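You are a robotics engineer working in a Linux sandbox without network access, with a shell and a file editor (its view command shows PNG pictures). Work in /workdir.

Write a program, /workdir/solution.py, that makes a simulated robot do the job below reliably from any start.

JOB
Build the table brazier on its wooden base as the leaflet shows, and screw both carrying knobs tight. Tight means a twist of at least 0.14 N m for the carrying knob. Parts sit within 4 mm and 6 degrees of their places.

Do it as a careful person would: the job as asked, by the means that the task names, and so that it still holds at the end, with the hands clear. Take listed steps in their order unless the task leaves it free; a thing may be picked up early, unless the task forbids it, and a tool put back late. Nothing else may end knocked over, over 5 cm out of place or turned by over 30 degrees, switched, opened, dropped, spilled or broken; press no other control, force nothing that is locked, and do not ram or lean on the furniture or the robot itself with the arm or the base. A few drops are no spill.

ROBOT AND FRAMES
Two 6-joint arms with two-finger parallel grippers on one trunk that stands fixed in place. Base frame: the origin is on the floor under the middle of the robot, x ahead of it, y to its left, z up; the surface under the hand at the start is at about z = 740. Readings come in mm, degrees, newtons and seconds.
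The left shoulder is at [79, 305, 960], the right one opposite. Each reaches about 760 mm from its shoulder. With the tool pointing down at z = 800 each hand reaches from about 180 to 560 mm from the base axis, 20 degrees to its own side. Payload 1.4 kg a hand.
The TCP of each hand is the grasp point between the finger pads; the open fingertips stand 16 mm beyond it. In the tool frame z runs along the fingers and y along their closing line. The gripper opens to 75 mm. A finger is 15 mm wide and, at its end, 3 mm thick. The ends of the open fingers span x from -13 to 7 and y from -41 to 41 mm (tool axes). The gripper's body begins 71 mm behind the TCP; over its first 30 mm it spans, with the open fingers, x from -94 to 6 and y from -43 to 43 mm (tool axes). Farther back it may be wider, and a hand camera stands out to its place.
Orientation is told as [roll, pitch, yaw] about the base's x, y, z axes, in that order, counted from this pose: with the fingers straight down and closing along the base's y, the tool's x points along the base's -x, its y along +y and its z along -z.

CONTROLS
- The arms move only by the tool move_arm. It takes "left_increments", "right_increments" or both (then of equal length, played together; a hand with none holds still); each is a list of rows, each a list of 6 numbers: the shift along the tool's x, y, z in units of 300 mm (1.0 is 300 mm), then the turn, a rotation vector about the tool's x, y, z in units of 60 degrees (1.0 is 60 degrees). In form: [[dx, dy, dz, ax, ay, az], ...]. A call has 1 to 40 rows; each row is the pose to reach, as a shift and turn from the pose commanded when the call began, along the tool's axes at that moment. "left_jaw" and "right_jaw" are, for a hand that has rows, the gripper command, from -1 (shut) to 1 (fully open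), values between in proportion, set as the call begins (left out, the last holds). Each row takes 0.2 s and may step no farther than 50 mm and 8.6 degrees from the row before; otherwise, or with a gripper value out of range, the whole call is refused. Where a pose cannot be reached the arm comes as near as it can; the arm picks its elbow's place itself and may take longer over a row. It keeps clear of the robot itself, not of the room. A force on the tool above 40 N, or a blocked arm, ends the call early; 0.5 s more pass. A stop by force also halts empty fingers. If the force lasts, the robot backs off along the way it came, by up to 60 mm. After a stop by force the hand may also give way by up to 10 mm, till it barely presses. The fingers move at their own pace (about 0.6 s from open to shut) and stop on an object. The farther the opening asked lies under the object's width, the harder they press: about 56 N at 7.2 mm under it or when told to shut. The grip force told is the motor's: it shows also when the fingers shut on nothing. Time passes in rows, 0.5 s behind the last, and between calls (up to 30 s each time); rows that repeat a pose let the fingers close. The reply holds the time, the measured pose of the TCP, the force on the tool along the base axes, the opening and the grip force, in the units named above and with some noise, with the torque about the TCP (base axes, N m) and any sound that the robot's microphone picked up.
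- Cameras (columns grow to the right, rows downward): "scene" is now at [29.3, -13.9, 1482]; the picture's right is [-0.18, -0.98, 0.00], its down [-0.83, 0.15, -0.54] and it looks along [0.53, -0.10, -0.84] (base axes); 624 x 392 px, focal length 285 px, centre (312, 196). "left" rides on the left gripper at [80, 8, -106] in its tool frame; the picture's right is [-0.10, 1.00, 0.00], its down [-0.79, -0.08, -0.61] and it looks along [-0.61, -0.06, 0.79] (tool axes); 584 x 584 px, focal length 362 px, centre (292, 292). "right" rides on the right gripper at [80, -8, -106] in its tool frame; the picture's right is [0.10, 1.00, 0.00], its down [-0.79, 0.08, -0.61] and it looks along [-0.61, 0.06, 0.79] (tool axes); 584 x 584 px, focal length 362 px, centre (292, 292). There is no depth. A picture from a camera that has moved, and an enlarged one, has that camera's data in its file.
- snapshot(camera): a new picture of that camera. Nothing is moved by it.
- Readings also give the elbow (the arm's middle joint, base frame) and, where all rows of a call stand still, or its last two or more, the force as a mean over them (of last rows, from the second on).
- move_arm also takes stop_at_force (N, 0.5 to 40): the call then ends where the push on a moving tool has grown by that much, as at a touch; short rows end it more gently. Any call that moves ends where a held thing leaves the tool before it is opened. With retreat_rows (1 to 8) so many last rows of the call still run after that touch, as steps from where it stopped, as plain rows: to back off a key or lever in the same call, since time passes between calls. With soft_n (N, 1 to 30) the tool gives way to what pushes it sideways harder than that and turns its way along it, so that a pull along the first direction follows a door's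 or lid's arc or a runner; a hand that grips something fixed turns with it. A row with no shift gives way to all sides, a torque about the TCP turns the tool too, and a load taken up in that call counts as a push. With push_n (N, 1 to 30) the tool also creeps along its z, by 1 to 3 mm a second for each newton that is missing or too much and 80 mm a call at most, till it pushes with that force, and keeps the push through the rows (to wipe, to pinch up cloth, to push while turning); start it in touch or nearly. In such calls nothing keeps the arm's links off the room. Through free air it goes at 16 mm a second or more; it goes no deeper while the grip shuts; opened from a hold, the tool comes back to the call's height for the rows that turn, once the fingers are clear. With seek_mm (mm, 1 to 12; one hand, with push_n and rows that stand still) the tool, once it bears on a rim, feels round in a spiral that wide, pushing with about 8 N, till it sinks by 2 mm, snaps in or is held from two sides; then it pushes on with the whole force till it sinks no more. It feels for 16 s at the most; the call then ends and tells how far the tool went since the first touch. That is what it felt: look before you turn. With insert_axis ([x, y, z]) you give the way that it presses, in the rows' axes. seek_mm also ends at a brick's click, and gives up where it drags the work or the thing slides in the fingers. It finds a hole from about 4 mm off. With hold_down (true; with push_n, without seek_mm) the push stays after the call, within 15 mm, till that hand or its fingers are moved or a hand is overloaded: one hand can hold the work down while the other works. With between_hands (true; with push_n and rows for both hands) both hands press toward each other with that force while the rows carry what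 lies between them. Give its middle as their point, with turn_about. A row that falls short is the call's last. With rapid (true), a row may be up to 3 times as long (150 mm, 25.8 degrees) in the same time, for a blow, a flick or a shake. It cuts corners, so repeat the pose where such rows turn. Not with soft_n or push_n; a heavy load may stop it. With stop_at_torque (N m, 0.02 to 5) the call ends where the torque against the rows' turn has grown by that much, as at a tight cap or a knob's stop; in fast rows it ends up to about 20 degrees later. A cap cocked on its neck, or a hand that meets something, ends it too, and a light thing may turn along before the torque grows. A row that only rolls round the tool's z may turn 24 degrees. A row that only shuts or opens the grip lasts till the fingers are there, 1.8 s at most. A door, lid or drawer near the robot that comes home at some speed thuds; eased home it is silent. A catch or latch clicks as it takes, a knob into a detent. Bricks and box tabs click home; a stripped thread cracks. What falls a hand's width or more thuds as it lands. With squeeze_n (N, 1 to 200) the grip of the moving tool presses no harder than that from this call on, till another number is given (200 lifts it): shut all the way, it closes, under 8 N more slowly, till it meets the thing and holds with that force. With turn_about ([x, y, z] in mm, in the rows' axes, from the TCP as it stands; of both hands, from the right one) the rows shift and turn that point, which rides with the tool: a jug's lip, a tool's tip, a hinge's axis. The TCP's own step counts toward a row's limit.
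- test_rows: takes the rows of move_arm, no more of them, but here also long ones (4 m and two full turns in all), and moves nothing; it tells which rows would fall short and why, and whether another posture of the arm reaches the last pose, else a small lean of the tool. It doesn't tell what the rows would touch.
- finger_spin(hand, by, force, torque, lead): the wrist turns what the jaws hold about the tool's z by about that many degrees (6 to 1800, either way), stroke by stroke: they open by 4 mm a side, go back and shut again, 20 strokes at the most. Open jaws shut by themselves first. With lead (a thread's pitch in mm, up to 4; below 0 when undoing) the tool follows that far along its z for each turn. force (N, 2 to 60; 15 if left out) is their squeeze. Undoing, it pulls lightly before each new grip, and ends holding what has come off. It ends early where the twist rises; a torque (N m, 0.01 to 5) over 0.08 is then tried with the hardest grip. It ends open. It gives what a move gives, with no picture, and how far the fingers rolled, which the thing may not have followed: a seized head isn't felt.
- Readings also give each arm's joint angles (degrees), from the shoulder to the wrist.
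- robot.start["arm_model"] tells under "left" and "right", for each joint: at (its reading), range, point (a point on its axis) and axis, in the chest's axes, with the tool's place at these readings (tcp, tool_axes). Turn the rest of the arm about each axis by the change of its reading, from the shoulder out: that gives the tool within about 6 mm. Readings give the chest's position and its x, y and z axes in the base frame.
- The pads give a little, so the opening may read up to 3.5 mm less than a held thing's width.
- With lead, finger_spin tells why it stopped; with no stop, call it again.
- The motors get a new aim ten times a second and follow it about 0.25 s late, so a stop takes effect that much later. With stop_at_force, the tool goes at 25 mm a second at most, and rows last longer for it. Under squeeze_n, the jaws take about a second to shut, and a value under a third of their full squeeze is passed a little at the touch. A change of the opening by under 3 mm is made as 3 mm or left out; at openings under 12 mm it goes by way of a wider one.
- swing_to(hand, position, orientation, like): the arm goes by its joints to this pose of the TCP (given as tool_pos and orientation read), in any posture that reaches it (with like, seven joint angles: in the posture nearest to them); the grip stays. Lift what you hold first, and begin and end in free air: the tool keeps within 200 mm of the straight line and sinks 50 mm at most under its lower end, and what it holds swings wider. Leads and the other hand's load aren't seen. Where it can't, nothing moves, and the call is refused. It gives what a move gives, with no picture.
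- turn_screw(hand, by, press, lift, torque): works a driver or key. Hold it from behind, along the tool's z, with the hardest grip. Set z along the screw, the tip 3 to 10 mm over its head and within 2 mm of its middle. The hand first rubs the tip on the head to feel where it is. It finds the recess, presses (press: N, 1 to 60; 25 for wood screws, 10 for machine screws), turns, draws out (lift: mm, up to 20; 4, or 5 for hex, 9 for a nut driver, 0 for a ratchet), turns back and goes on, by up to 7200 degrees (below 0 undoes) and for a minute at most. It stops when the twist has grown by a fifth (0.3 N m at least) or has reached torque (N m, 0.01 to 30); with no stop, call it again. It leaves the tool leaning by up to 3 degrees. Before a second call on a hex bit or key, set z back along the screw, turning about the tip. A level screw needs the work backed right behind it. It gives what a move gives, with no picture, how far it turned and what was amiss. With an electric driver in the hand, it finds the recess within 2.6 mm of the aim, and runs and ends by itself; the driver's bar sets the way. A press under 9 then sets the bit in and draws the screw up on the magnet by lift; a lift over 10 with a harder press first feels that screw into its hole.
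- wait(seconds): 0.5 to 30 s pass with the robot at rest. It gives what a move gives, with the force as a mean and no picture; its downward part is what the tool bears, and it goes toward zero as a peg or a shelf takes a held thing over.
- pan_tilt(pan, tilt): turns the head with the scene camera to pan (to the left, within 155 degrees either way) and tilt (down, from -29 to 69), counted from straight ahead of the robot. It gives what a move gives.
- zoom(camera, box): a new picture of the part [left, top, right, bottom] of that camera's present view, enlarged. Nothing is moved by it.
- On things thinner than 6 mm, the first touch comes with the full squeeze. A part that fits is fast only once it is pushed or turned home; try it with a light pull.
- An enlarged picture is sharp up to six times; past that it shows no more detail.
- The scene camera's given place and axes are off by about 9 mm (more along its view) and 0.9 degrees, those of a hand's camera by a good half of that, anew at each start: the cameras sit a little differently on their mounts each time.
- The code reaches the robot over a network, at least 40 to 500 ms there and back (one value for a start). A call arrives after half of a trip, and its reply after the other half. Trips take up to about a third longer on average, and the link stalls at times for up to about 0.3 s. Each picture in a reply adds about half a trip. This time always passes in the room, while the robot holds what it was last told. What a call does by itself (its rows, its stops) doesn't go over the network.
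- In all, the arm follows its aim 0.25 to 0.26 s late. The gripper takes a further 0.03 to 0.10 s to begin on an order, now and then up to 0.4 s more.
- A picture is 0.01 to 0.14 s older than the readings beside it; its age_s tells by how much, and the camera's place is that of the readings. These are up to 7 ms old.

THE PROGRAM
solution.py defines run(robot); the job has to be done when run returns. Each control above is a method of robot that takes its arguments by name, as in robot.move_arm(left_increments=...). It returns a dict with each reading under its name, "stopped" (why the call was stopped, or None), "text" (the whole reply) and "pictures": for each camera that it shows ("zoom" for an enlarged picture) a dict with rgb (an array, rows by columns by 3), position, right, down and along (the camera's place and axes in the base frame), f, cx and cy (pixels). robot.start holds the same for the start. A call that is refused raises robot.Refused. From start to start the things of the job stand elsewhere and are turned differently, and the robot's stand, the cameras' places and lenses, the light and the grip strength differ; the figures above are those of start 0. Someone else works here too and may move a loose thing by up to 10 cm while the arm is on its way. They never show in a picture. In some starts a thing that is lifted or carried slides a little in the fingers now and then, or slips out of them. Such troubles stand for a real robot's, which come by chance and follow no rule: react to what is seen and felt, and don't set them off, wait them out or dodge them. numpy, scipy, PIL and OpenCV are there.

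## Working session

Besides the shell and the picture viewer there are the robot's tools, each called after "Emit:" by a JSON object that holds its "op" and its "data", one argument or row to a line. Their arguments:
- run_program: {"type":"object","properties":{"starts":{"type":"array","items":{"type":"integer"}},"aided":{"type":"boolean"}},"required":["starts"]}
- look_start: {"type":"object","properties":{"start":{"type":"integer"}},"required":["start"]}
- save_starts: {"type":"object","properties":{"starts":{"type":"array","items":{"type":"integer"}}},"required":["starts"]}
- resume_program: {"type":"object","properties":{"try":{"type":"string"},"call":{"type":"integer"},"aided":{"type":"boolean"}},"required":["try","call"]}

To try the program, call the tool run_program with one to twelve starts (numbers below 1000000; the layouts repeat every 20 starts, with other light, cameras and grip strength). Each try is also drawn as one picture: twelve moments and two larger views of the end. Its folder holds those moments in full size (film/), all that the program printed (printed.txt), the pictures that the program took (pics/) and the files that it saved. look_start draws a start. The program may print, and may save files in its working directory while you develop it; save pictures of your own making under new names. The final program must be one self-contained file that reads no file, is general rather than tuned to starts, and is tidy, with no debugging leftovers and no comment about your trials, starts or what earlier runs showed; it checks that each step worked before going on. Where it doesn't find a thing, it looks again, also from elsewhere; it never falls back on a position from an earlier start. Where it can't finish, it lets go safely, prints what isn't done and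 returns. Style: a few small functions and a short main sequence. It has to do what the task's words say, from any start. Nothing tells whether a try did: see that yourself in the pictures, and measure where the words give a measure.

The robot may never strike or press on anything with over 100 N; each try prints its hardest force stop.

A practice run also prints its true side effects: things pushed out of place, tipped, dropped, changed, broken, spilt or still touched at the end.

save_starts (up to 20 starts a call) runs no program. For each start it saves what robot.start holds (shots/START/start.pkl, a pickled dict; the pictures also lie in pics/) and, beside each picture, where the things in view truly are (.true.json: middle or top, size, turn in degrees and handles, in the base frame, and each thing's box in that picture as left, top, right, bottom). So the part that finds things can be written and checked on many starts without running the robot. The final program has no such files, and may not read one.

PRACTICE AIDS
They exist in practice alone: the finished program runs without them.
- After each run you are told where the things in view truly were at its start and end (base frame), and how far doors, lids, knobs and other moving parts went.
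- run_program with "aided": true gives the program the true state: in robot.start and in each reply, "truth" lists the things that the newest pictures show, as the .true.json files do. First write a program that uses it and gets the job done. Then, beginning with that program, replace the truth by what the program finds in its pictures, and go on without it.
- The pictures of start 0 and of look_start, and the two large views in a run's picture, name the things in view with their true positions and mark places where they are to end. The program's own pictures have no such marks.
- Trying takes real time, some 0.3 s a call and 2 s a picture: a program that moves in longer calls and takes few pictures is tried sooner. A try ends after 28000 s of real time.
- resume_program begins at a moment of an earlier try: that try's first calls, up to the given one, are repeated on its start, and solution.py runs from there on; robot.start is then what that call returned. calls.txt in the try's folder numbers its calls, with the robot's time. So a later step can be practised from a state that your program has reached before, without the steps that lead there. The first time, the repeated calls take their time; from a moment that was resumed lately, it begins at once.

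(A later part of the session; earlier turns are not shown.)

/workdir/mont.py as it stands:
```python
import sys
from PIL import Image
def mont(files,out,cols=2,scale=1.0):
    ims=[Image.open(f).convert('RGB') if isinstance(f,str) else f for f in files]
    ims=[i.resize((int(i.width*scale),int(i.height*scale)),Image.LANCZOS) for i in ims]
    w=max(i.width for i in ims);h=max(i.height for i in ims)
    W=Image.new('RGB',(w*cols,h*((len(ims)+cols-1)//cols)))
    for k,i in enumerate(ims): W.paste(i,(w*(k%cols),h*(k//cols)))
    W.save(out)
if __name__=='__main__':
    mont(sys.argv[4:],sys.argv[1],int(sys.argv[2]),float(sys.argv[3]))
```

```bash
cd /workdir/runs/011*; sed -n '/CHECKPOINT/,$p' log.txt | cut -c1-190 | grep -v "^\[[0-9 ]*\]    fit" | head -190
```

```text
[117 243] CHECKPOINT firebrick 117
[117 243] mount  firebrick
[117 243] pick  left firebrick 0 [0. 0. 0. 0.]
[126 265]    settle 2 err [ 0.2 -1.2  0.5  0.2  0.1 -0. ] bias [ 0.4 -1.   1.9  0.2 -0.   0.1] q [ 22.  28. 102.  48.  -1.  61.]
[127 267]    settle 1 err [ 0.1 -0.5 -0.9  0.   0.  -0. ] bias [ 0.4 -1.   1.9  0.2 -0.   0.1] q [ 22.  32. 104.  43.  -1.  61.]
[130 272]    settle 2 err [ 1.5 -2.1  2.3  0.6  0.2  0. ] bias [-0.5  1.8 -3.7 -0.4 -0.3  0.1] q [ 22.  27. 102.  49.  -1.  60.]
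[130 272]   -> pick 53.6 [  0.2   0.  -24.5   0.   -0.    0. ]
[130 272] insert  left [-50.  35.  24.   0.]
[135 281]    settle 3 err [-0.4  0.3  0.4  0.   0.1  0.1] bias [-1.8  3.1 -8.1 -1.1 -0.1  0.1] q [-37.  45.  63.  69.  -0.  51.]
[138 284]    settle 2 err [-0.1 -0.3  0.1 -0.1  0.1  0.2] bias [-0.8  1.7 -4.8 -0.9  0.  -0. ] q [-37.  46.  64.  68.  -0.  51.]
[138 284] lower left [417.  79. 766. -90.] 26
[142 290]   -> lower 0.1 [ 0.4 -0.9  0.1  0.3 -0.1 -0.2]
[147 297]   -> mount [-0.   0.2  1.2  0.5  0.2  0.2]
[147 297] CHECKPOINT firebrick 147
[147 297] mount  firebrick
[147 297] pick  left firebrick 0 [0. 0. 0. 0.]
[154 313]    settle 1 err [ 1.2 -0.2 -3.   0.2 -0.2  0.2] bias [0. 0. 0. 0. 0. 0.] q [ 10.  32.  96.  49.   0. -83.]
[155 315]    settle 1 err [-0.2  0.6 -2.2  0.2 -0.2  0. ] bias [0. 0. 0. 0. 0. 0.] q [ 10.  35.  97.  45.   0. -83.]
[158 319]    settle 2 err [-0.8  1.6  2.3 -0.5 -0.3  0. ] bias [-0.4 -3.  -5.3  0.8 -0.2  0.1] q [ 10.  30.  96.  51.  -0. -83.]
[158 319]   -> pick 53.6 [  0.5   0.  -25.3   0.    0.2   0. ]
[158 319] insert  left [-50. -35.  24.   0.]
[165 333]    settle 5 err [-0.2  0.3 -0.5 -0.2 -0.3 -0. ] bias [-2.   4.5 -7.  -1.2 -0.3  0.1] q [-43.  33.  83.  60.  -1.  45.]
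[172 340]    settle 6 err [-0.1  0.3  0.1 -0.1 -0.1  0.1] bias [ 0.2  3.1 -4.6 -1.   0.2 -0.1] q [-44.  35.  82.  62.  -2.  44.]
[172 340] lower left [346.  80. 764. -90.] 26
[179 358]   -> lower 5.2 [ 0.6  1.6  5.2  0.4 -0.2 -0.2]
[180 360]    settle 1 err [ 0.9 -1.1  4.8  0.2  0.4  0.1] bias [ 0.2  3.1 -4.6 -1.   0.2 -0.1] q [-44.  34.  81.  63.  -2.  44.]
[183 364]    settle 2 err [-0.4  0.2  1.3 -0.1  0.   0.1] bias [-0.5  3.1 -6.9 -0.9 -0.  -0.1] q [-44.  35.  81.  63.  -3.  44.]
[186 367]    settle 2 err [ 0.3  0.4 -1.  -0.  -0.1 -0.2] bias [-0.7  2.7 -4.8 -0.6  0.  -0.2] q [-44.  35.  81.  62.  -3.  44.]
[186 367] lower left [346.  80. 764. -90.] 26
[193 385]   -> lower 4.6 [-0.1  1.8  4.6  0.1 -0.3  0.1]
[194 388]    settle 1 err [0.2 0.2 3.9 0.3 0.2 0. ] bias [-0.7  2.7 -4.8 -0.6  0.  -0.2] q [-44.  35.  80.  64.  -3.  44.]
[197 391]    settle 2 err [-0.3  0.6  1.4  0.1  0.1 -0.1] bias [-0.8  2.1 -6.3 -0.8  0.  -0.1] q [-44.  35.  81.  63.  -3.  44.]
[203 397]    settle 5 err [-0.5  0.4 -0.3 -0.  -0.   0. ] bias [-1.1  1.9 -3.7 -0.8 -0.1  0.3] q [-44.  35.  81.  62.  -3.  44.]
[203 397] lower left [346.  79. 765. -90.] 26
[210 415]   -> lower 4.1 [ 0.8  1.5  4.1  0.4 -0.3 -0.2]
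[211 418]    settle 1 err [-0.3 -0.5  4.6  0.3  0.4  0.4] bias [-1.1  1.9 -3.7 -0.8 -0.1  0.3] q [-44.  35.  80.  64.  -3.  44.]
[215 422]    settle 3 err [ 0.2 -0.1  0.9  0.1  0.1 -0.2] bias [-0.4  1.8 -6.2 -1.  -0.2 -0. ] q [-44.  35.  80.  64.  -3.  44.]
[218 425]    settle 2 err [ 0.1 -0.  -1.2 -0.3 -0.2 -0.2] bias [ 0.4  1.1 -4.1 -0.7 -0.1  0.1] q [-44.  36.  81.  62.  -3.  44.]
[218 425] lower left [346.  80. 765. -90.] 26
[222 431]   -> lower -0.1 [ 0.5 -0.4 -0.1  0.4 -0.3 -0. ]
[227 437]   -> mount [-0.2  0.7  2.5 -0.1  0.3  0.1]
[227 437] CHECKPOINT firebrick 227
[227 437] mount  firebrick
[227 437] pick  right firebrick 0 [  0.   0.   0. 180.]
[235 458]    settle 1 err [-0.6 -0.6 -1.6  0.  -0.1 -0. ] bias [0. 0. 0. 0. 0. 0.] q [ 19.  22. 111.  45.  -1.  28.]
[236 459]    settle 1 err [-0.5 -0.3 -1.6  0.  -0.2 -0. ] bias [0. 0. 0. 0. 0. 0.] q [ 19.  27. 113.  39.  -1.  28.]
[239 464]    settle 2 err [-1.2 -0.4  0.6  0.  -0.4 -0. ] bias [-1.7  0.8 -3.5 -0.2 -0.5 -0. ] q [ 19.  21. 111.  46.  -0.  28.]
[239 464]   -> pick 53.6 [ -0.6   0.  -25.2   0.    0.3   0. ]
[239 464] insert  right [ 50.  35.  24. 180.]
[245 477]    settle 4 err [-0.3  0.2  0.9 -0.2 -0.3 -0.1] bias [-0.7 -2.8 -5.6  0.9 -0.1 -0.1] q [ 42.  54.  47.  77.  -1. -45.]
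[248 480]    settle 2 err [-0.7  0.5  0.3  0.  -0.2 -0.2] bias [-1.1 -3.7 -7.5  1.  -0.1  0. ] q [ 42.  54.  48.  75.  -1. -45.]
[248 480] lower right [418. -22. 766.  90.] 26
[254 495]   -> lower -0.7 [ 0.4 -0.5 -0.7 -0.2 -0.2  0. ]
[259 501]   -> mount [ 2.7 -1.1  1.6 -0.1  0.6  0.2]
[259 501] CHECKPOINT firebrick 259
[259 501] mount  firebrick
[259 501] pick  right firebrick 0 [0. 0. 0. 0.]
[267 521]    settle 1 err [ 0.3  1.3 -1.5 -0.3 -0.   0. ] bias [0. 0. 0. 0. 0. 0.] q [-23.  12. 126.  40.  -0.  78.]
[268 523]    settle 1 err [-0.4  0.4 -1.7 -0.3 -0.   0.1] bias [0. 0. 0. 0. 0. 0.] q [-23.  17. 127.  33.  -0.  78.]
[271 528]    settle 2 err [-0.2 -0.9  1.3  0.1 -0.2  0.1] bias [-0.7  2.1 -3.1 -0.4 -0.1  0. ] q [-23.  11. 125.  42.  -1.  78.]
[271 528]   -> pick 53.6 [  0.3   0.  -25.6   0.   -0.1   0. ]
[271 528] insert  right [ 50. -35.  24. 180.]
[278 544]    settle 4 err [-0.4  0.2  0.9  0.1  0.  -0.3] bias [-1.5 -1.6 -4.5  0.7 -0.1 -0.3] q [ 48.  42.  69.  67.  -0. -39.]
[282 548]    settle 3 err [-0.1  0.7  1.   0.1  0.1 -0.1] bias [-1.5 -0.7 -2.8  0.5 -0.  -0.1] q [ 48.  42.  70.  65.  -0. -39.]
[282 548] lower right [346. -21. 764.  90.] 26
[289 567]   -> lower 4.1 [ 2.4 -1.   4.1 -0.1 -0.3  0. ]
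[291 570]    settle 2 err [ 0.1  0.5  2.1 -0.1  0.3 -0. ] bias [-2.5 -2.6 -8.4  0.9 -0.2 -0.1] q [ 48.  41.  69.  67.  -0. -39.]
[293 572]    settle 1 err [-0.6  0.3  0.6  0.1 -0.1 -0.1] bias [-2.5 -2.6 -8.4  0.9 -0.2 -0.1] q [ 48.  42.  69.  67.   0. -39.]
[297 576]    settle 3 err [-0.3 -0.  -1.1  0.3 -0.2 -0. ] bias [-0.8 -1.9 -3.3  0.5  0.1 -0.1] q [ 48.  42.  70.  66.   0. -39.]
[297 576] lower right [345. -21. 765.  90.] 26
[304 595]   -> lower 4.3 [ 1.8 -1.2  4.3 -0.2 -0.7  0. ]
[306 598]    settle 2 err [-1.  -1.4  0.8  0.3  0.1 -0. ] bias [-1.  -2.5 -8.4  1.1 -0.2 -0. ] q [ 48.  42.  69.  67.   0. -39.]
[308 600]    settle 1 err [ 0.3 -0.5  0.   0.   0.2 -0.1] bias [-1.  -2.5 -8.4  1.1 -0.2 -0. ] q [ 48.  42.  69.  67.   0. -39.]
[312 604]    settle 3 err [ 0.  -0.4 -1.5  0.4 -0.1 -0.1] bias [-1.3 -1.4 -4.8  0.6 -0.2  0.1] q [ 48.  42.  70.  66.   0. -39.]
[312 604] lower right [345. -21. 765.  90.] 26
[316 610]   -> lower -0.0 [ 0.8 -0.8 -0.  -0.4 -0.2  0.1]
[321 617]   -> mount [ 3.7 -0.6  0.8 -0.4  0.2 -0. ]
[321 617] CHECKPOINT end plate 321
[321 617] mount  end plate
[321 617] pick  left end plate -16 [0. 0. 0. 0.]
[329 640]    settle 1 err [ 0.1 -0.2 -3.1 -0.1 -0.   0.2] bias [0. 0. 0. 0. 0. 0.] q [ 8. 42. 62. 74. 15. 88.]
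[331 643]    settle 2 err [ 0.2 -0.3 -0.5 -0.  -0.   0.1] bias [ 0.6 -0.4  2.8  0.1  0.  -0.1] q [ 8. 43. 65. 69. 15. 88.]
[335 648]    settle 3 err [ 0.3 -2.  -0.6  0.5 -0.  -0.5] bias [ -3.3   2.8 -11.6  -1.1  -0.    0.3] q [ 9. 41. 61. 75. 15. 88.]
[335 648]   -> pick 3.0 [-20.6   0.  -72.8   0.   16.    0. ]
[335 648] insert  left [106.   0.  24.  90.]
[343 664]    settle 5 err [ 0.4  0.5  0.6 -0.   0.3  0.1] bias [ -9.   -5.7 -14.    2.2  -1.5  -0.7] q [-50.  52.  37.  77. -12. -51.]
[348 669]    settle 4 err [-0.6 -0.3 -0.3 -0.1  0.1 -0.2] bias [-7.1 -3.9 -6.7  1.  -1.3 -0.6] q [-50.  53.  38.  75. -13. -52.]
[348 669] lower left [386. -80. 763.   1.] 26
[355 688]   -> lower 4.7 [-1.7  2.7  4.7  0.5  0.4 -0.4]
[356 690]    settle 1 err [ 0.5 -0.3  4.7 -0.3  0.2  0.1] bias [-7.1 -3.9 -6.7  1.  -1.3 -0.6] q [-50.  53.  36.  77. -13. -52.]
[359 693]    settle 2 err [ 0.5 -0.1  1.3 -0.3  0.1  0.2] bias [-6.1 -4.3 -7.4  1.1 -1.4 -0.4] q [-51.  54.  36.  77. -14. -52.]
[363 697]    settle 3 err [-0.   0.4  0.   0.2  0.3  0.2] bias [ -8.1  -4.6 -13.9   1.9  -1.3  -0.2] q [-50.  52.  38.  76. -12. -51.]
[363 697] lower left [381. -79. 768.   0.] 26
[368 708]   -> lower 0.7 [ 1.   1.   0.7 -0.2 -0.1 -0.3]
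[373 714]   -> mount [ 0.9 -0.1  0.2 -0.1 -0.  -0.1]
[373 714] CHECKPOINT end plate 373
[373 714] mount  end plate
[373 714] pick  left end plate 0 [0. 0. 0. 0.]
[380 732]    settle 1 err [-0.3 -1.8  0.6  0.6 -0.1 -0.1] bias [0. 0. 0. 0. 0. 0.] q [ 3. 55. 39. 83. -1. 83.]
[385 737]    settle 5 err [-0.1  1.1 -0.2 -0.2  0.2  0.2] bias [ 0.2  0.6 -0.1 -0.3 -0.2 -0.1] q [ 3. 56. 42. 79. -1. 83.]
[388 742]    settle 2 err [-0.7 -1.4  3.5  0.7 -0.3 -0. ] bias [ 0.4  1.2 -8.4 -0.7 -0.2 -0.1] q [ 3. 55. 38. 85. -1. 82.]
[388 742]   -> pick 3.0 [  0.3   0.  -75.4   0.   -0.2   0. ]
[388 742] insert  left [-106.    0.   24.   90.]
[394 755]    settle 4 err [-0.4 -0.  -0.4  0.1 -0.   0.2] bias [-0.4 -2.8 -9.5  1.1 -0.8  0.3] q [-25.  32.  74.  71.  -0. -27.]
[403 764]    settle 8 err [-0.5 -0.2 -0.2  0.1 -0.3 -0.1] bias [-1.2 -0.7 -9.4  0.4 -0.9  0.1] q [-25.  32.  75.  70.  -0. -26.]
[403 764] lower left [381. 133. 764.  -0.] 26
[412 790]   -> lower 1.8 [ 0.4  1.2  1.8  0.4 -0.1 -0.2]
[417 797]   -> mount [ 0.4 -2.7  0.6 -1.9 -0.  -0.1]
[417 797] CHECKPOINT side plate 417
[417 797] mount  side plate
[417 797] bring_rack  left side plate
[417 797] slide  plate rack [493. 377. 740. -92.] 
[422 808]    settle 2 err [ 0.2 -0.2 -0.2  0.1  0.   0.1] bias [ 1.3  0.7  2.9 -0.1  0.2 -0.1] q [15. 45. 70. 52.  0.  4.]
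[423 810]    settle 1 err [-1.  -0.3 -0.5  0.1  0.   0.2] bias [ 1.3  0.7  2.9 -0.1  0.2 -0.1] q [15. 48. 71. 48.  0.  4.]
[430 820]   -> slide [496. 377. 740. -91.]
[430 820] pick  left side plate -16 [0. 0. 0. 0.]
[437 837]    settle 1 err [-0.1  1.6 -1.4 -0.4  0.   0.1] bias [0. 0. 0. 0. 0. 0.] q [ 9. 54. 44. 85. 14. 99.]
[439 840]    settle 2 err [-0.7  0.7 -1.3 -0.2 -0.1  0.1] bias [1.1 0.1 3.2 0.2 0.1 0. ] q [ 9. 56. 47. 80. 14. 99.]
[443 845]    settle 3 err [ 0.9 -1.6  3.8  1.   0.2 -0.2] bias [ -2.3   0.4 -10.   -0.9   0.1   0. ] q [ 9. 54. 42. 86. 14. 99.]
[443 845]   -> pick 2.7 [-15.7   0.  -53.7   0.   16.1   0. ]
[443 845] insert  left [ 0. 74. 33.  0.]
[449 856]    settle 4 err [ 0.2  0.4  0.6 -0.3 -0.1  0.2] bias [ -5.7   3.7 -14.3  -2.1  -1.7   0.8] q [-34.  47.  37.  83.  13.  53.]
[454 860]    settle 4 err [ 0.6 -0.4  0.3 -0.  -0.   0.2] bias [ -7.2   4.8 -14.5  -2.2  -1.4   0.5] q [-35.  47.  38.  82.  12.  52.]
[454 860] lower left [459.  28. 777. -90.] 79
[470 900]   -> lower 2.5 [-0.7 -0.4  2.5  0.5  0.1  0.1]
[471 904]    settle 1 err [-1.4  1.5 -3.9 -0.6 -0.2  0.2] bias [ -7.2   4.8 -14.5  -2.2  -1.4   0.5] q [-35.  47.  36.  84.  12.  52.]
[477 910]    settle 5 err [-0.1 -0.1  1.8  0.   0.1  0. ] bias [ -7.1   2.4 -11.1  -1.7  -1.5   0.6] q [-35.  48.  34.  86.  12.  52.]
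[483 916]    settle 5 err [-0.1 -0.1 -0.  -0.2 -0.   0.2] bias [ -7.1   2.9 -13.7  -2.   -1.5   0.7] q [-35.  49.  34.  85.  12.  52.]
[483 916] lower left [458.  26. 776. -90.] 79
[497 948]   -> lower 1.7 [-1.3 -0.8  1.7  0.7 -0.3  0.1]
[502 954]   -> mount [ 0.4 -1.1  0.4 -1.2 -0.1  0.2]
[502 954] CHECKPOINT side plate 502
[502 954] mount  side plate
[502 954] pick  left side plate 8 [0. 0. 0. 0.]
[510 971]    settle 2 err [ 0.4  0.7 -1.3 -0.   0.2 -0.1] bias [ 0.3 -1.3  1.9  0.6  0.1 -0. ] q [ 1. 66. 24. 88. -9. 90.]
[514 975]    settle 4 err [ 0.  -0.5  2.2 -0.1 -0.2  0.2] bias [ 1.5  1.2 -2.2 -0.7 -0.3 -0.2] q [ 1. 67. 28. 83. -9. 90.]
[519 982]    settle 4 err [-0.8  1.3 -1.5 -0.4 -0.4 -0.2] bias [  4.7   4.6 -14.5  -1.9   0.6  -0.5] q [ 1. 66. 24. 88. -9. 90.]
[519 982]   -> pick 2.7 [  7.8   0.  -54.1   0.   -7.9   0. ]
[519 982] insert  left [  0. -74.  33.   0.]
[524 993]    settle 3 err [-0.5 -0.1 -0.6 -0.2 -0.1 -0.3] bias [  3.6   0.2 -10.4  -1.2  -0.5  -0.2] q [-54.  36.  59.  88.  -6.  34.]
[528 998]    settle 3 err [-0.3  0.3 -0.4 -0.2 -0.3  0.1] bias [ 3.5  2.  -8.8 -1.  -0.5  0.2] q [-54.  35.  62.  85.  -5.  34.]
[528 998] lower left [308.  29. 774. -90.] 79
[547 1050]   -> lower 4.3 [-1.7  0.8  4.3  0.6 -0.6 -0.1]
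[548 1054]    settle 1 err [ 0.5  2.3  2.7 -0.2 -0.   0.1] bias [ 3.5  2.  -8.8 -1.  -0.5  0.2] q [-54.  35.  61.  87.  -5.  34.]
[552 1059]    settle 3 err [-0.1  0.3 -0.7 -0.2 -0.1  0.1] bias [ 2.7  0.3 -9.5 -0.9 -0.5 -0. ] q [-54.  35.  61.  87.  -5.  34.]
[556 1063]    settle 3 err [-0.2  0.1 -0.3 -0.  -0.1 -0. ] bias [ 2.5 -1.1 -5.7 -0.6 -0.   0.1] q [-54.  35.  62.  86.  -5.  34.]
[556 1063] lower left [308.  29. 774. -90.] 79
[569 1090]   -> lower 2.7 [ 1.1  0.3  2.7  1.  -0.4 -0.3]
[570 1094]    settle 1 err [-0.6  0.1  5.8  0.1  0.6  0.2] bias [ 2.5 -1.1 -5.7 -0.6 -0.   0.1] q [-54.  35.  61.  87.  -5.  34.]
[576 1101]    settle 5 err [ 0.2 -0.2  0.9  0.2 -0.1 -0. ] bias [  5.    1.2 -10.6  -1.   -0.1  -0.1] q [-54.  35.  61.  87.  -5.  34.]
[581 1106]    settle 4 err [-0.   0.1 -0.7 -0.1 -0.2  0. ] bias [ 2.6  2.1 -7.5 -0.9  0.4 -0.2] q [-54.  35.  62.  85.  -5.  34.]
[581 1106] lower left [309.  30. 773. -90.] 79
[594 1133]   -> lower 3.3 [ 0.8  0.3  3.3  0.6 -0.1 -0.4]
[595 1137]    settle 1 err [-1.8  1.   4.8  0.1  0.3  0. ] bias [ 2.6  2.1 -7.5 -0.9  0.4 -0.2] q [-54.  35.  61.  87.  -5.  34.]
[598 1141]    settle 2 err [-0.4  0.6  1.2 -0.1  0.1 -0. ] bias [ 4.1  1.1 -9.4 -0.9 -0.1  0.1] q [-53.  35.  62.  87.  -5.  35.]
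[600 1143]    settle 1 err [ 0.8 -0.2  0.3 -0.   0.2 -0. ] bias [ 4.1  1.1 -9.4 -0.9 -0.1  0.1] q [-53.  35.  63.  85.  -5.  34.]
[600 1143] lower left [309.  30. 774. -90.] 79
[612 1177]   -> lower 36.4 [-2.3 -1.  36.4  0.5 -0.1 -0.2]
[613 1180]    settle 1 err [ 0.2  0.7  2.7 -0.1  0.3  0.2] bias [ 4.1  1.1 -9.4 -0.9 -0.1  0.1] q [-53.  35.  61.  87.  -5.  34.]
[613 1180]   TROUBLE in insert a side plate does not go into its place
[613 1180]   TROUBLE in mount a side plate does not go into its place
[613 1180] Traceback (most recent call last):
  File "solution.py", line 1226, in run
    try: RESUME(_load(robot, BLOB, CALLS)) if "RESUME" in globals() else _run(robot)
                                                                         ~~~~^^^^^^^
  File "solution.py", line 1143, in run
    mount(world, part)
    ~~~~~^^^^^^^^^^^^^
  File "solution.py", line 1222, in mount
    def mount(w, p): _save(p.name); return _mount(w, p)
                                           ~~~~~~^^^^^^
  File "solution.py", line 1186, in g
    try: r = f(*a, **k)
             ~^^^^^^^^^
  File "solution.py", line 1119, in mount
    insert(world, arm, part.place @ plan[2])
    ~~~~~~^^^^^^^^^^^^^^^^^^^^^^^^^^^^^^^^^^
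  File "solution.py", line 1186, in g
    try: r = f(*a, **k)
             ~^^^^^^^^^
  File "solution.py", line 1107, in insert
    raise Trouble(f"a {part.name} does not go into its place")
<run_path>.Trouble: a side plate does not go into its place

[613 1180] cpu 76.410389394
```

View /workdir/runs/011_start33/film.png

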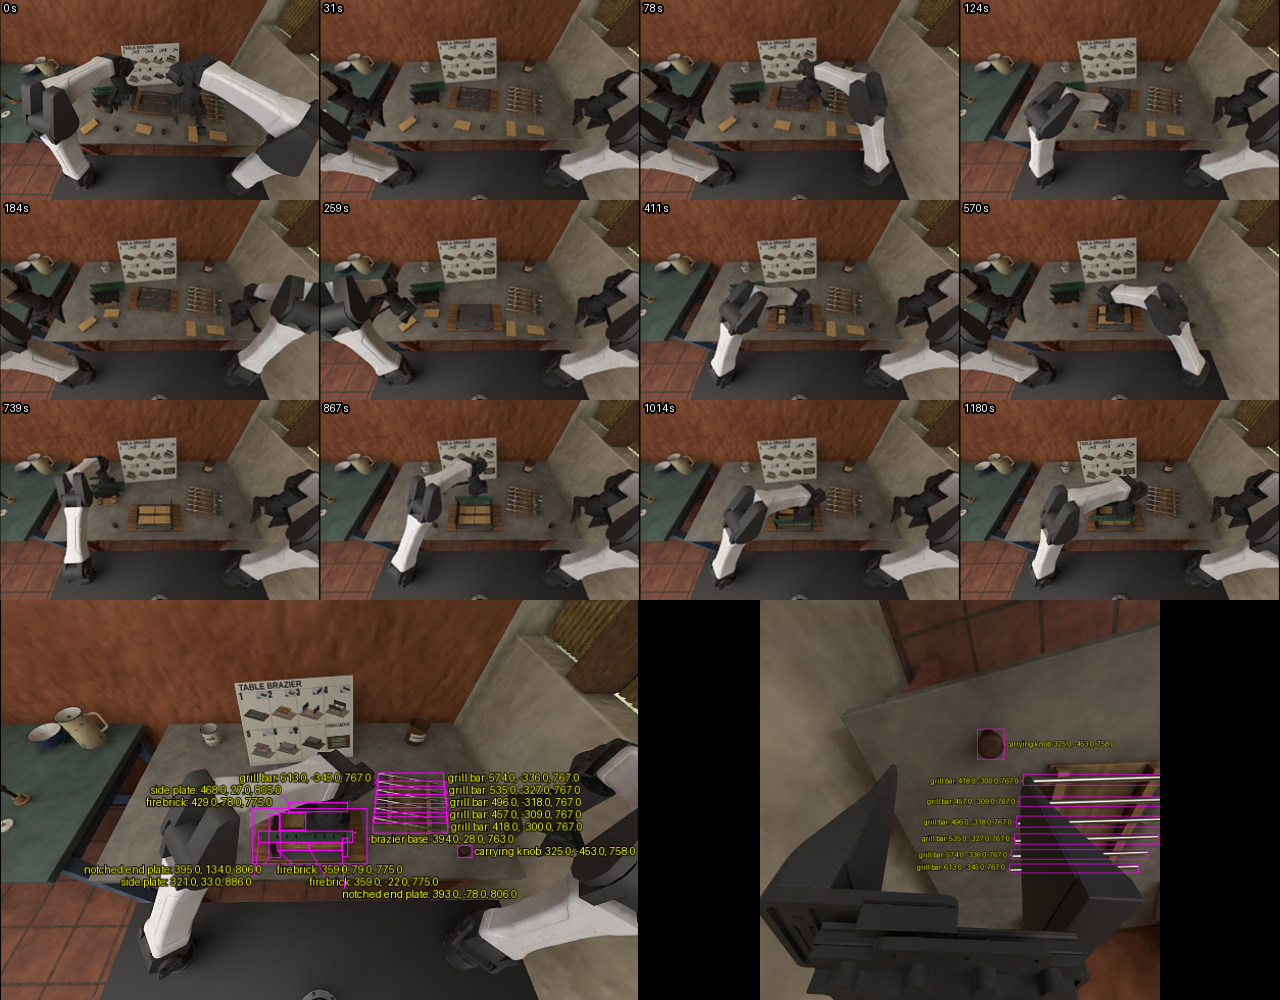

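```bash
cd /workdir/runs/011*; ls -l --time-style=full-iso solution.py log.txt film.png f001.jpg state_502.pkl | cut -c24-; ls -l --time-style=full-iso /workdir/solution.py | cut -c24-;  sed -n '/CHECKPOINT/,$p' log.txt | cut -c1-170 | grep -E "fit |mount  |insert|lower" | sed -n 1,140p
```

```text
t   67488 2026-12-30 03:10:09.725880428 +0000 f001.jpg
t 1501294 1970-01-01 00:00:00.000000000 +0000 film.png
t   33725 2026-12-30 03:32:05.933379446 +0000 log.txt
t   57739 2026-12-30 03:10:03.584967317 +0000 solution.py
t  136488 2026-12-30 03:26:24.641363130 +0000 state_502.pkl
t 57739 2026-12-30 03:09:45.109315347 +0000 /workdir/solution.py
[117 243] mount  firebrick
[121 259]    fit 38 n=1 share 0.73 w 219 d [-2.5  0.   0.2 -0.   0.4 -0.1] sd [0.2 0.2 0.4 0.4 0.3 0.2] 0.3s
[123 261]    fit 39 n=1 share 0.72 w 221 d [ 0.1 -0.2 -0.2 -0.   0.4 -0.1] sd [0.2 0.1 0.3 0.4 0.3 0.2] 0.3s
[130 272] insert  left [-50.  35.  24.   0.]
[132 277]    fit 40 n=1 share 0.74 w 84 d [-0.4 -0.1  1.1 -0.  -0.  -0.1] sd [0.2 0.1 0.4 0.3 0.4 0.2] 0.2s
[132 277]    fit 41 n=18 share 0.53 w 687 d [ 0.7  0.2  1.2  0.4 -0.2 -0.1] sd [0.1 0.1 0.2 0.2 0.1 0.1] 0.4s
[136 281]    fit 42 n=1 share 0.74 w 84 d [-0.  -0.1  0.  -0.  -0.   0.1] sd [0.2 0.1 0.4 0.3 0.4 0.2] 0.2s
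[136 281]    fit 43 n=18 share 0.61 w 548 d [ 1.2  0.1  1.6  0.4 -0.3 -0.2] sd [0.1 0.1 0.2 0.2 0.2 0.1] 0.4s
[138 284] lower left [417.  79. 766. -90.] 26
[142 290]   -> lower 0.1 [ 0.4 -0.9  0.1  0.3 -0.1 -0.2]
[147 297]    fit 44 n=19 share 0.62 w 937 d [ 1.2  0.2  1.6  0.3 -0.4 -0.1] sd [0.1 0.1 0.2 0.1 0.1 0. ] 0.6s
[147 297]    fit 45 n=1 share 0.67 w 193 d [-0.   0.2  1.2  0.5  0.2  0.2] sd [0.2 0.3 0.3 0.8 0.4 0.2] 0.2s
[147 297] mount  firebrick
[150 308]    fit 46 n=1 share 0.70 w 220 d [ 0.4 -1.  -1.5 -0.1  0.3  0.2] sd [0.2 0.2 0.4 0.4 0.3 0.2] 0.3s
[152 310]    fit 47 n=1 share 0.71 w 221 d [-0.4  0.5 -1.7  0.   0.4 -0. ] sd [0.2 0.1 0.3 0.4 0.3 0.2] 0.3s
[158 319] insert  left [-50. -35.  24.   0.]
[160 327]    fit 48 n=1 share 0.68 w 85 d [ 0.4  0.4  3.5 -0.  -0.5  0.3] sd [0.2 0.2 0.4 0.3 0.4 0.2] 0.3s
[160 327]    fit 49 n=19 share 0.51 w 873 d [ 0.1 -0.1  0.7  0.7 -0.6  0.1] sd [0.1 0.1 0.1 0.1 0.1 0. ] 0.5s
[166 333]    fit 50 n=1 share 0.74 w 85 d [ 0.4 -0.5  1.9  0.1 -2.5 -0.2] sd [0.2 0.1 0.4 0.3 0.4 0.2] 0.2s
[166 333]    fit 51 n=19 share 0.52 w 835 d [-0.6  0.2  0.6  0.7 -0.6  0.2] sd [0.1 0.1 0.1 0.1 0.1 0.1] 0.5s
[172 340] lower left [346.  80. 764. -90.] 26
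[179 358]   -> lower 5.2 [ 0.6  1.6  5.2  0.4 -0.2 -0.2]
[181 360]    fit 52 n=1 share 0.75 w 85 d [ 0.1 -0.1  0.2  0.  -0.4 -0. ] sd [0.2 0.2 0.4 0.3 0.4 0.2] 0.3s
[181 360]    fit 53 n=19 share 0.50 w 752 d [-0.5  0.5  1.1  0.9 -0.4  0.2] sd [0.1 0.1 0.2 0.2 0.2 0.1] 0.6s
[184 364]    fit 54 n=1 share 0.75 w 85 d [-0. -0.  0. -0.  0. -0.] sd [0.2 0.2 0.4 0.3 0.4 0.2] 0.3s
[184 364]    fit 55 n=19 share 0.51 w 773 d [ 0.4  0.7  1.2  0.8 -0.4  0. ] sd [0.1 0.1 0.2 0.2 0.2 0.1] 0.6s
[186 367] lower left [346.  80. 764. -90.] 26
[193 385]   -> lower 4.6 [-0.1  1.8  4.6  0.1 -0.3  0.1]
[195 388]    fit 56 n=1 share 0.75 w 85 d [ 0.   0.  -0.  -0.  -0.1  0. ] sd [0.2 0.2 0.4 0.3 0.4 0.2] 0.3s
[195 388]    fit 57 n=19 share 0.51 w 764 d [ 0.4  0.5  1.3  0.8 -0.4  0. ] sd [0.1 0.1 0.2 0.2 0.2 0.1] 0.6s
[198 391]    fit 58 n=1 share 0.75 w 85 d [-0.  0.  0. -0.  0. -0.] sd [0.2 0.2 0.4 0.3 0.4 0.2] 0.3s
[198 391]    fit 59 n=19 share 0.51 w 785 d [ 0.9  0.3  1.5  0.8 -0.5 -0.1] sd [0.1 0.1 0.2 0.2 0.2 0.1] 0.6s
[203 397] lower left [346.  79. 765. -90.] 26
[210 415]   -> lower 4.1 [ 0.8  1.5  4.1  0.4 -0.3 -0.2]
[212 418]    fit 60 n=1 share 0.75 w 85 d [ 0.  -0.   0.  -0.  -0.1  0. ] sd [0.2 0.2 0.4 0.3 0.4 0.2] 0.3s
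[212 418]    fit 61 n=19 share 0.51 w 792 d [-0.1  1.1  0.9  0.7 -0.4  0.1] sd [0.1 0.1 0.2 0.2 0.2 0.1] 0.7s
[216 422]    fit 62 n=1 share 0.75 w 85 d [-0. -0. -0. -0.  0.  0.] sd [0.2 0.2 0.4 0.3 0.4 0.2] 0.3s
[216 422]    fit 63 n=19 share 0.51 w 789 d [ 0.2  1.4  1.4  0.7 -0.4  0. ] sd [0.1 0.1 0.2 0.2 0.2 0.1] 0.6s
[218 425] lower left [346.  80. 765. -90.] 26
[222 431]   -> lower -0.1 [ 0.5 -0.4 -0.1  0.4 -0.3 -0. ]
[227 437]    fit 64 n=20 share 0.50 w 1254 d [ 0.8  1.2  0.4  0.5 -0.5  0.1] sd [0.1 0.1 0.1 0.1 0.1 0. ] 0.8s
[227 437]    fit 65 n=1 share 0.68 w 190 d [-0.2  0.7  2.5 -0.1  0.3  0.1] sd [0.2 0.3 0.4 0.9 0.4 0.2] 0.2s
[227 437] mount  firebrick
[231 452]    fit 66 n=1 share 0.71 w 218 d [ 3.5  0.1  0.9 -0.1 -0.4 -0.2] sd [0.2 0.2 0.4 0.4 0.3 0.2] 0.4s
[233 454]    fit 67 n=1 share 0.70 w 220 d [ 0.4 -0.1  0.4 -0.1 -0.4 -0.1] sd [0.2 0.2 0.3 0.4 0.3 0.2] 0.4s
[239 464] insert  right [ 50.  35.  24. 180.]
[241 472]    fit 68 n=1 share 0.73 w 83 d [-0.4  0.1  1.6 -0.  -0.   0. ] sd [0.2 0.1 0.4 0.3 0.4 0.2] 0.3s
[241 472]    fit 69 n=20 share 0.55 w 742 d [ 0.8  1.   1.8 -0.2  0.2  0.1] sd [0.1 0.1 0.2 0.2 0.2 0.1] 0.7s
[246 477]    fit 70 n=1 share 0.72 w 83 d [-0.   0.   0.1 -0.  -0.1 -0. ] sd [0.2 0.2 0.4 0.3 0.4 0.2] 0.2s
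[246 477]    fit 71 n=20 share 0.66 w 619 d [ 1.8  1.8  1.9 -0.1  0.3 -0.3] sd [0.1 0.1 0.2 0.2 0.2 0.1] 0.5s
[248 480] lower right [418. -22. 766.  90.] 26
[254 495]   -> lower -0.7 [ 0.4 -0.5 -0.7 -0.2 -0.2  0. ]
[259 501]    fit 72 n=21 share 0.51 w 1141 d [-0.3  0.7  1.5 -0.4  0.4  0. ] sd [0.1 0.1 0.2 0.1 0.1 0. ] 0.7s
[259 501]    fit 73 n=1 share 0.62 w 193 d [ 2.7 -1.1  1.6 -0.1  0.6  0.2] sd [0.5 0.3 0.4 0.9 0.5 0.2] 0.2s
[259 501] mount  firebrick
[263 516]    fit 74 n=1 share 0.68 w 219 d [ 1.5 -1.7  1.7  0.1  0.1 -0.5] sd [0.2 0.2 0.4 0.4 0.4 0.2] 0.4s
[265 518]    fit 75 n=1 share 0.70 w 220 d [-0.  -0.1  0.7  0.2  0.   0.2] sd [0.2 0.2 0.3 0.4 0.3 0.2] 0.4s
[271 528] insert  right [ 50. -35.  24. 180.]
[274 539]    fit 76 n=1 share 0.74 w 83 d [-0.8 -0.   2.1  0.  -0.2  0.1] sd [0.2 0.1 0.4 0.3 0.4 0.2] 0.3s
[274 539]    fit 77 n=21 share 0.49 w 877 d [-0.2 -1.7  0.7  0.3  0.3 -0.1] sd [0.1 0.1 0.2 0.1 0.2 0.1] 0.7s
[279 544]    fit 78 n=1 share 0.74 w 82 d [ 0.  -0.  -0.   0.1 -0.   0.1] sd [0.2 0.2 0.4 0.3 0.4 0.2] 0.3s
[279 544]    fit 79 n=21 share 0.48 w 786 d [-0.1 -0.4  0.9  0.5  0.3 -0.2] sd [0.1 0.1 0.2 0.1 0.2 0.1] 0.5s
[282 548] lower right [346. -21. 764.  90.] 26
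[289 567]   -> lower 4.1 [ 2.4 -1.   4.1 -0.1 -0.3  0. ]
[292 570]    fit 80 n=1 share 0.73 w 82 d [ 0.   0.   0.   0.  -0.1  0. ] sd [0.2 0.2 0.4 0.3 0.4 0.2] 0.3s
[292 570]    fit 81 n=21 share 0.48 w 814 d [ 0.2 -0.5  1.2  0.5  0.2 -0.1] sd [0.1 0.1 0.2 0.1 0.2 0.1] 0.6s
[294 572]    fit 82 n=1 share 0.73 w 82 d [-0.  0. -0.  0.  0.  0.] sd [0.2 0.2 0.4 0.3 0.4 0.2] 0.3s
[294 572]    fit 83 n=21 share 0.49 w 814 d [-0.3 -0.1  1.1  0.5  0.2 -0. ] sd [0.1 0.1 0.2 0.1 0.2 0.1] 0.6s
[297 576] lower right [345. -21. 765.  90.] 26
[304 595]   -> lower 4.3 [ 1.8 -1.2  4.3 -0.2 -0.7  0. ]
[307 598]    fit 84 n=1 share 0.74 w 82 d [ 0.   0.   0.   0.  -0.1  0. ] sd [0.2 0.2 0.4 0.3 0.4 0.2] 0.3s
[307 598]    fit 85 n=21 share 0.49 w 843 d [-0.6 -0.2  1.2  0.6  0.2 -0. ] sd [0.1 0.1 0.2 0.1 0.2 0.1] 0.5s
[309 600]    fit 86 n=1 share 0.74 w 82 d [ 0. -0. -0.  0.  0.  0.] sd [0.2 0.2 0.4 0.3 0.4 0.2] 0.3s
[309 600]    fit 87 n=21 share 0.48 w 816 d [-0.5  0.4  1.1  0.5  0.2  0. ] sd [0.1 0.1 0.2 0.1 0.2 0.1] 0.5s
[312 604] lower right [345. -21. 765.  90.] 26
[316 610]   -> lower -0.0 [ 0.8 -0.8 -0.  -0.4 -0.2  0.1]
[321 617]    fit 88 n=22 share 0.47 w 1313 d [ 0.3  0.8  0.6 -0.3 -0.4  0.4] sd [0.1 0.1 0.2 0.1 0.1 0. ] 0.8s
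[321 617]    fit 89 n=1 share 0.66 w 191 d [ 3.7 -0.6  0.8 -0.4  0.2 -0. ] sd [0.3 0.3 0.4 0.9 0.4 0.2] 0.2s
[321 617] mount  end plate
[325 633]    fit 90 n=61 share 0.60 w 1391 d [ 0.9  1.1 -0.8  0.   0.6 -0.4] sd [0.1 0.1 0.2 0.1 0.1 0. ] 0.8s
[325 633]    fit 91 n=11 share 0.71 w 194 d [ 0.3 -0.1  0.2 -0.1 -0.  -0. ] sd [1.1 0.2 0.9 0.2 0.5 0.1] 0.3s
[327 636]    fit 92 n=61 share 0.61 w 1307 d [-1.2  0.1 -0.6  0.2  0.6  0. ] sd [0.1 0.1 0.1 0.1 0.1 0. ] 0.8s
[327 636]    fit 93 n=11 share 0.70 w 198 d [ 0.3 -0.   0.  -0.  -0.1  0. ] sd [1.  0.2 0.8 0.1 0.5 0.1] 0.2s
[335 648] insert  left [106.   0.  24.  90.]
[338 658]    fit 94 n=11 share 0.67 w 89 d [ 0.7 -0.1 -0.  -0.1 -0.  -0.1] sd [0.7 0.2 1.4 0.1 1.1 0.2] 0.3s
[338 658]    fit 95 n=22 share 0.53 w 1023 d [ 2.   1.3  3.1 -0.3 -0.5 -0.1] sd [0.1 0.2 0.2 0.1 0.1 0.1] 0.6s
[344 664]    fit 96 n=11 share 0.71 w 90 d [ 0.1  0.   0.2 -0.1  0.   0. ] sd [0.7 0.2 1.3 0.1 1.1 0.2] 0.3s
[344 664]    fit 97 n=22 share 0.46 w 873 d [ 2.9  4.  -0.7  0.6  0.1  0.5] sd [0.1 0.2 0.3 0.1 0.2 0.1] 0.6s
[348 669] lower left [386. -80. 763.   1.] 26
[355 688]   -> lower 4.7 [-1.7  2.7  4.7  0.5  0.4 -0.4]
[357 690]    fit 98 n=11 share 0.72 w 90 d [-0.1 -0.   0.  -0.1  0.1  0. ] sd [0.7 0.2 1.4 0.1 1.1 0.2] 0.3s
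[357 690]    fit 99 n=22 share 0.49 w 881 d [ 3.5  3.1 -1.9  1.1  0.6  0.3] sd [0.1 0.2 0.3 0.2 0.1 0.1] 0.6s
[360 693]    fit 100 n=11 share 0.71 w 90 d [-0.  -0.   0.3 -0.  -0.   0. ] sd [0.7 0.2 1.3 0.1 1.1 0.2] 0.3s
[360 693]    fit 101 n=22 share 0.48 w 906 d [-0.3 -1.7  3.  -0.4 -0.3 -0.4] sd [0.1 0.2 0.2 0.1 0.1 0.1] 0.6s
[363 697] lower left [381. -79. 768.   0.] 26
[368 708]   -> lower 0.7 [ 1.   1.   0.7 -0.2 -0.1 -0.3]
[373 714]    fit 102 n=33 share 0.53 w 1266 d [-0.7 -1.   1.8 -0.4 -0.4 -0.3] sd [0.1 0.2 0.2 0.1 0.1 0.1] 0.8s
[373 714]    fit 103 n=11 share 0.70 w 197 d [ 0.9 -0.1  0.2 -0.1 -0.  -0.1] sd [1.  0.2 0.8 0.1 0.5 0.1] 0.2s
[373 714] mount  end plate
[376 725]    fit 104 n=50 share 0.58 w 1459 d [-3.2  2.1  0.1  0.1  0.4  0.1] sd [0.1 0.1 0.2 0.1 0.1 0. ] 0.9s
[376 725]    fit 105 n=11 share 0.69 w 207 d [ 0.2 -0.2  0.2 -0.1  0.   0. ] sd [0.9 0.2 0.8 0.2 0.6 0.1] 0.2s
[378 728]    fit 106 n=50 share 0.61 w 1404 d [-1.3 -0.1 -0.1  0.2  0.5  0. ] sd [0.1 0.1 0.1 0.1 0.1 0. ] 0.8s
[378 728]    fit 107 n=11 share 0.70 w 213 d [ 0.   0.   0.1  0.  -0.   0. ] sd [0.8 0.2 0.7 0.1 0.5 0.1] 0.3s
[388 742] insert  left [-106.    0.   24.   90.]
[390 750]    fit 108 n=11 share 0.70 w 81 d [-0.8 -0.1 -0.4 -0.2  0.3 -0.1] sd [0.3 0.2 1.3 0.1 0.9 0.2] 0.3s
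[390 750]    fit 109 n=33 share 0.50 w 1402 d [-1.3 -3.  -0.4 -0.3 -0.1 -0.2] sd [0.1 0.1 0.2 0.1 0.1 0.1] 0.6s
[395 755]    fit 110 n=11 share 0.73 w 81 d [-0.   0.1  0.4 -0.  -0.  -0. ] sd [0.3 0.2 1.3 0.1 0.9 0.2] 0.3s
[395 755]    fit 111 n=33 share 0.52 w 1325 d [ 0.2 -1.5 -0.  -0.3 -0.2 -0.3] sd [0.1 0.1 0.2 0.1 0.1 0.1] 0.7s
[403 764] lower left [381. 133. 764.  -0.] 26
[412 790]   -> lower 1.8 [ 0.4  1.2  1.8  0.4 -0.1 -0.2]
[417 797]    fit 112 n=44 share 0.54 w 1730 d [-0.9 -1.4 -0.7 -0.3 -0.  -0.2] sd [0.1 0.1 0.2 0.1 0.1 0. ] 0.9s
[417 797]    fit 113 n=11 share 0.68 w 213 d [ 0.4 -2.7  0.6 -1.9 -0.  -0.1] sd [0.9 0.2 0.7 0.1 0.5 0.1] 0.3s
[417 797] mount  side plate
[420 805]    fit 114 n=39 share 0.60 w 905 d [-0.7 -2.3 -2.7  0.1  0.5 -0. ] sd [0.1 0.2 0.2 0.1 0.1 0.1] 0.8s
[430 820]    fit 115 n=39 share 0.60 w 843 d [ 0.8  0.1 -2.  -0.1  0.3  0.1] sd [0.1 0.2 0.2 0.1 0.1 0.1] 0.8s
[433 830]    fit 116 n=39 share 0.54 w 1375 d [ 0.7  1.  -0.9 -0.3  0.2 -0. ] sd [0.1 0.1 0.2 0.1 0.1 0. ] 0.8s
[433 830]    fit 117 n=11 share 0.56 w 410 d [ 0.2 -0.6 -0.  -0.5 -0.1  0. ] sd [2.2 0.2 0.9 0.2 0.6 0.1] 0.3s
[435 833]    fit 118 n=39 share 0.49 w 1268 d [-0.4  0.3 -0.4  0.   0.5 -0. ] sd [0.1 0.1 0.1 0.1 0.1 0. ] 0.7s
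[435 833]    fit 119 n=11 share 0.50 w 329 d [-0.  -2.5 -0.1 -2.2 -0.  -0. ] sd [2.4 0.2 0.9 0.2 0.6 0.1] 0.3s
[443 845] insert  left [ 0. 74. 33.  0.]
[445 850]    fit 120 n=11 share 0.61 w 101 d [ 0.   0.2  1.2 -0.  -0.6 -0. ] sd [1.5 0.2 1.7 0.2 1.3 0.2] 0.3s
[445 850]    fit 121 n=44 share 0.54 w 1350 d [ 1.5  3.7  2.4  0.7 -0.9  0. ] sd [0.2 0.1 0.2 0.1 0.1 0.1] 0.7s
[450 856]    fit 122 n=11 share 0.65 w 102 d [ 1.4 -0.1  1.1 -0.  -0.5 -0.1] sd [1.4 0.2 1.7 0.2 1.3 0.2] 0.3s
[450 856]    fit 123 n=44 share 0.56 w 1310 d [ 1.   3.6  2.6  1.  -0.8  0. ] sd [0.2 0.1 0.2 0.1 0.2 0.1] 0.6s
[454 860] lower left [459.  28. 777. -90.] 79
[470 900]   -> lower 2.5 [-0.7 -0.4  2.5  0.5  0.1  0.1]
[472 904]    fit 124 n=11 share 0.67 w 103 d [ 1.  -0.   0.6 -0.  -0.2 -0.1] sd [1.3 0.2 1.7 0.2 1.3 0.2] 0.3s
[472 904]    fit 125 n=44 share 0.56 w 1314 d [ 2.3  2.2  1.9  0.5 -0.6 -0. ] sd [0.2 0.1 0.3 0.1 0.2 0.1] 0.7s
[478 910]    fit 126 n=11 share 0.67 w 102 d [ 0.9 -0.   0.7 -0.1 -0.3 -0.1] sd [1.3 0.2 1.7 0.2 1.3 0.2] 0.3s
[478 910]    fit 127 n=44 share 0.55 w 1322 d [ 3.1  1.7  2.2  0.5 -0.7 -0.1] sd [0.2 0.1 0.3 0.1 0.2 0.1] 0.7s
[483 916] lower left [458.  26. 776. -90.] 79
[497 948]   -> lower 1.7 [-1.3 -0.8  1.7  0.7 -0.3  0.1]
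[502 954]    fit 128 n=55 share 0.46 w 1714 d [ 1.1  0.7  1.7  0.5 -0.4 -0.2] sd [0.2 0.1 0.2 0.1 0.1 0. ] 1.0s
[502 954]    fit 129 n=11 share 0.44 w 408 d [ 0.4 -1.1  0.4 -1.2 -0.1  0.2] sd [2.3 0.1 0.9 0.1 0.6 0.1] 0.3s
[502 954] mount  side plate
[505 963]    fit 130 n=28 share 0.62 w 1108 d [-3.5  2.   0.2  0.   0.5  0.2] sd [0.1 0.1 0.2 0.1 0.2 0. ] 0.7s
[505 963]    fit 131 n=11 share 0.55 w 426 d [-0.2  0.4 -0.   0.4  0.1 -0. ] sd [1.6 0.1 1.  0.2 0.7 0.1] 0.2s
[507 966]    fit 132 n=28 share 0.57 w 1044 d [-0.5 -0.2 -0.3  0.   0.4  0. ] sd [0.1 0.1 0.2 0.1 0.2 0. ] 0.7s
[507 966]    fit 133 n=11 share 0.54 w 408 d [-0.5 -2.1 -0.1 -2.   0.   0.1] sd [3.  0.1 1.  0.1 0.7 0.1] 0.3s
[519 982] insert  left [  0. -74.  33.   0.]
```

```bash
cd /workdir/runs; for d in *; do echo $d $(ls -l --time-style=+%H:%M:%S $d/solution.py | awk '{print $6}') $(ls -lt --time-style=+%H:%M:%S $d | sed -n 2,3p | awk '{print $6,$7}') $(tail -1 $d/calls.txt); done; cd 011*; ls -ltr --time-style=+%H:%M:%S state* | awk '{print $6,$7}'; grep CHECKP log.txt; top -bn1 | head -12
```

```text
002_start0 02:15:20 02:15:25 film 02:15:21 printed.txt 1 0.1 s zoom
003_start0 02:15:52 02:16:04 film 02:16:00 printed.txt 16 6.9 s test_rows
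004_start8 02:20:11 02:21:36 film 02:21:30 log.json 61 109.3 s snapshot
005_start8 02:22:51 02:23:52 film 02:23:41 log.json 33 62.5 s snapshot
006_start8 02:24:26 02:25:30 film 02:25:18 log.json 29 58.6 s move_arm
007_start10 02:30:51 02:33:13 film 02:33:07 log.json 111 195.1 s snapshot
007_start15 02:30:52 02:32:56 film 02:32:50 log.json 111 156.4 s snapshot
007_start16 02:30:50 02:32:55 film 02:32:48 log.json 111 156.3 s snapshot
007_start4 02:30:52 02:31:51 film 02:31:39 pics 24 42.6 s snapshot
008_start13 02:47:41 02:49:13 film 02:49:07 log.json 56 115.7 s zoom
009_start21 02:54:02 02:55:27 film 02:55:21 log.json 112 128.1 s zoom
009_start24 02:54:02 02:55:20 film 02:55:14 log.json 112 116.1 s zoom
010_start33 03:02:50 03:07:06 film 03:06:51 log.txt 124 253.7 s snapshot
011_start33 03:10:03 03:32:38 film 03:32:05 log.txt 613 1180.0 s move_arm
03:13:32 state_117.pkl
03:14:13 state_147.pkl
03:16:27 state_227.pkl
03:17:24 state_259.pkl
03:19:18 state_321.pkl
03:21:19 state_373.pkl
03:22:57 state_417.pkl
03:26:24 state_502.pkl
[117 243] CHECKPOINT firebrick 117
[147 297] CHECKPOINT firebrick 147
[227 437] CHECKPOINT firebrick 227
[259 501] CHECKPOINT firebrick 259
[321 617] CHECKPOINT end plate 321
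[373 714] CHECKPOINT end plate 373
[417 797] CHECKPOINT side plate 417
[502 954] CHECKPOINT side plate 502
top - 03:41:30 up  1:35,  0 users,  load average: 0.00, 0.00, 0.00
Tasks: 80 total, 1 running, 79 sleep, 0 d-sleep, 0 stopped, 0 zombie
%Cpu(s):  0.0 us,  2.4 sy,  0.0 ni, 97.6 id,  0.0 wa,  0.0 hi,  0.0 si,  0.0 st 
MiB Mem :   3984.7 total,   3779.0 free,    282.7 used,     94.0 buff/cache     
MiB Swap:      0.0 total,      0.0 free,      0.0 used.   3702.1 avail Mem 

  PID USER      PR  NI    VIRT    RES    SHR S  %CPU  %MEM     TIME+ COMMAND
    1 root      10 -10   64988  12996   9996 S   0.0   0.3   0:16.02 process_a+
    2 root      20   0       0      0      0 S   0.0   0.0   0:00.00 kthreadd
    3 root      20   0       0      0      0 S   0.0   0.0   0:00.00 pool_work+
    4 root       0 -20       0      0      0 I   0.0   0.0   0:00.00 kworker/R+
    5 root       0 -20       0      0      0 I   0.0   0.0   0:00.00 kworker/R+
```

```bash
cd /workdir/runs/011*; python /workdir/mont.py /workdir/tmp/m.png 3 0.9 f050.jpg f051.jpg f063.jpg f097.jpg f101.jpg f139.jpg; ls f1[3-6]*.jpg | tr '\n' ' '
```

```text
f130.jpg f131.jpg f132.jpg f133.jpg f134.jpg f135.jpg f136.jpg f137.jpg f138.jpg f139.jpg f140.jpg f141.jpg f142.jpg f143.jpg f144.jpg f145.jpg f146.jpg f147.jpg f148.jpg f149.jpg 
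```

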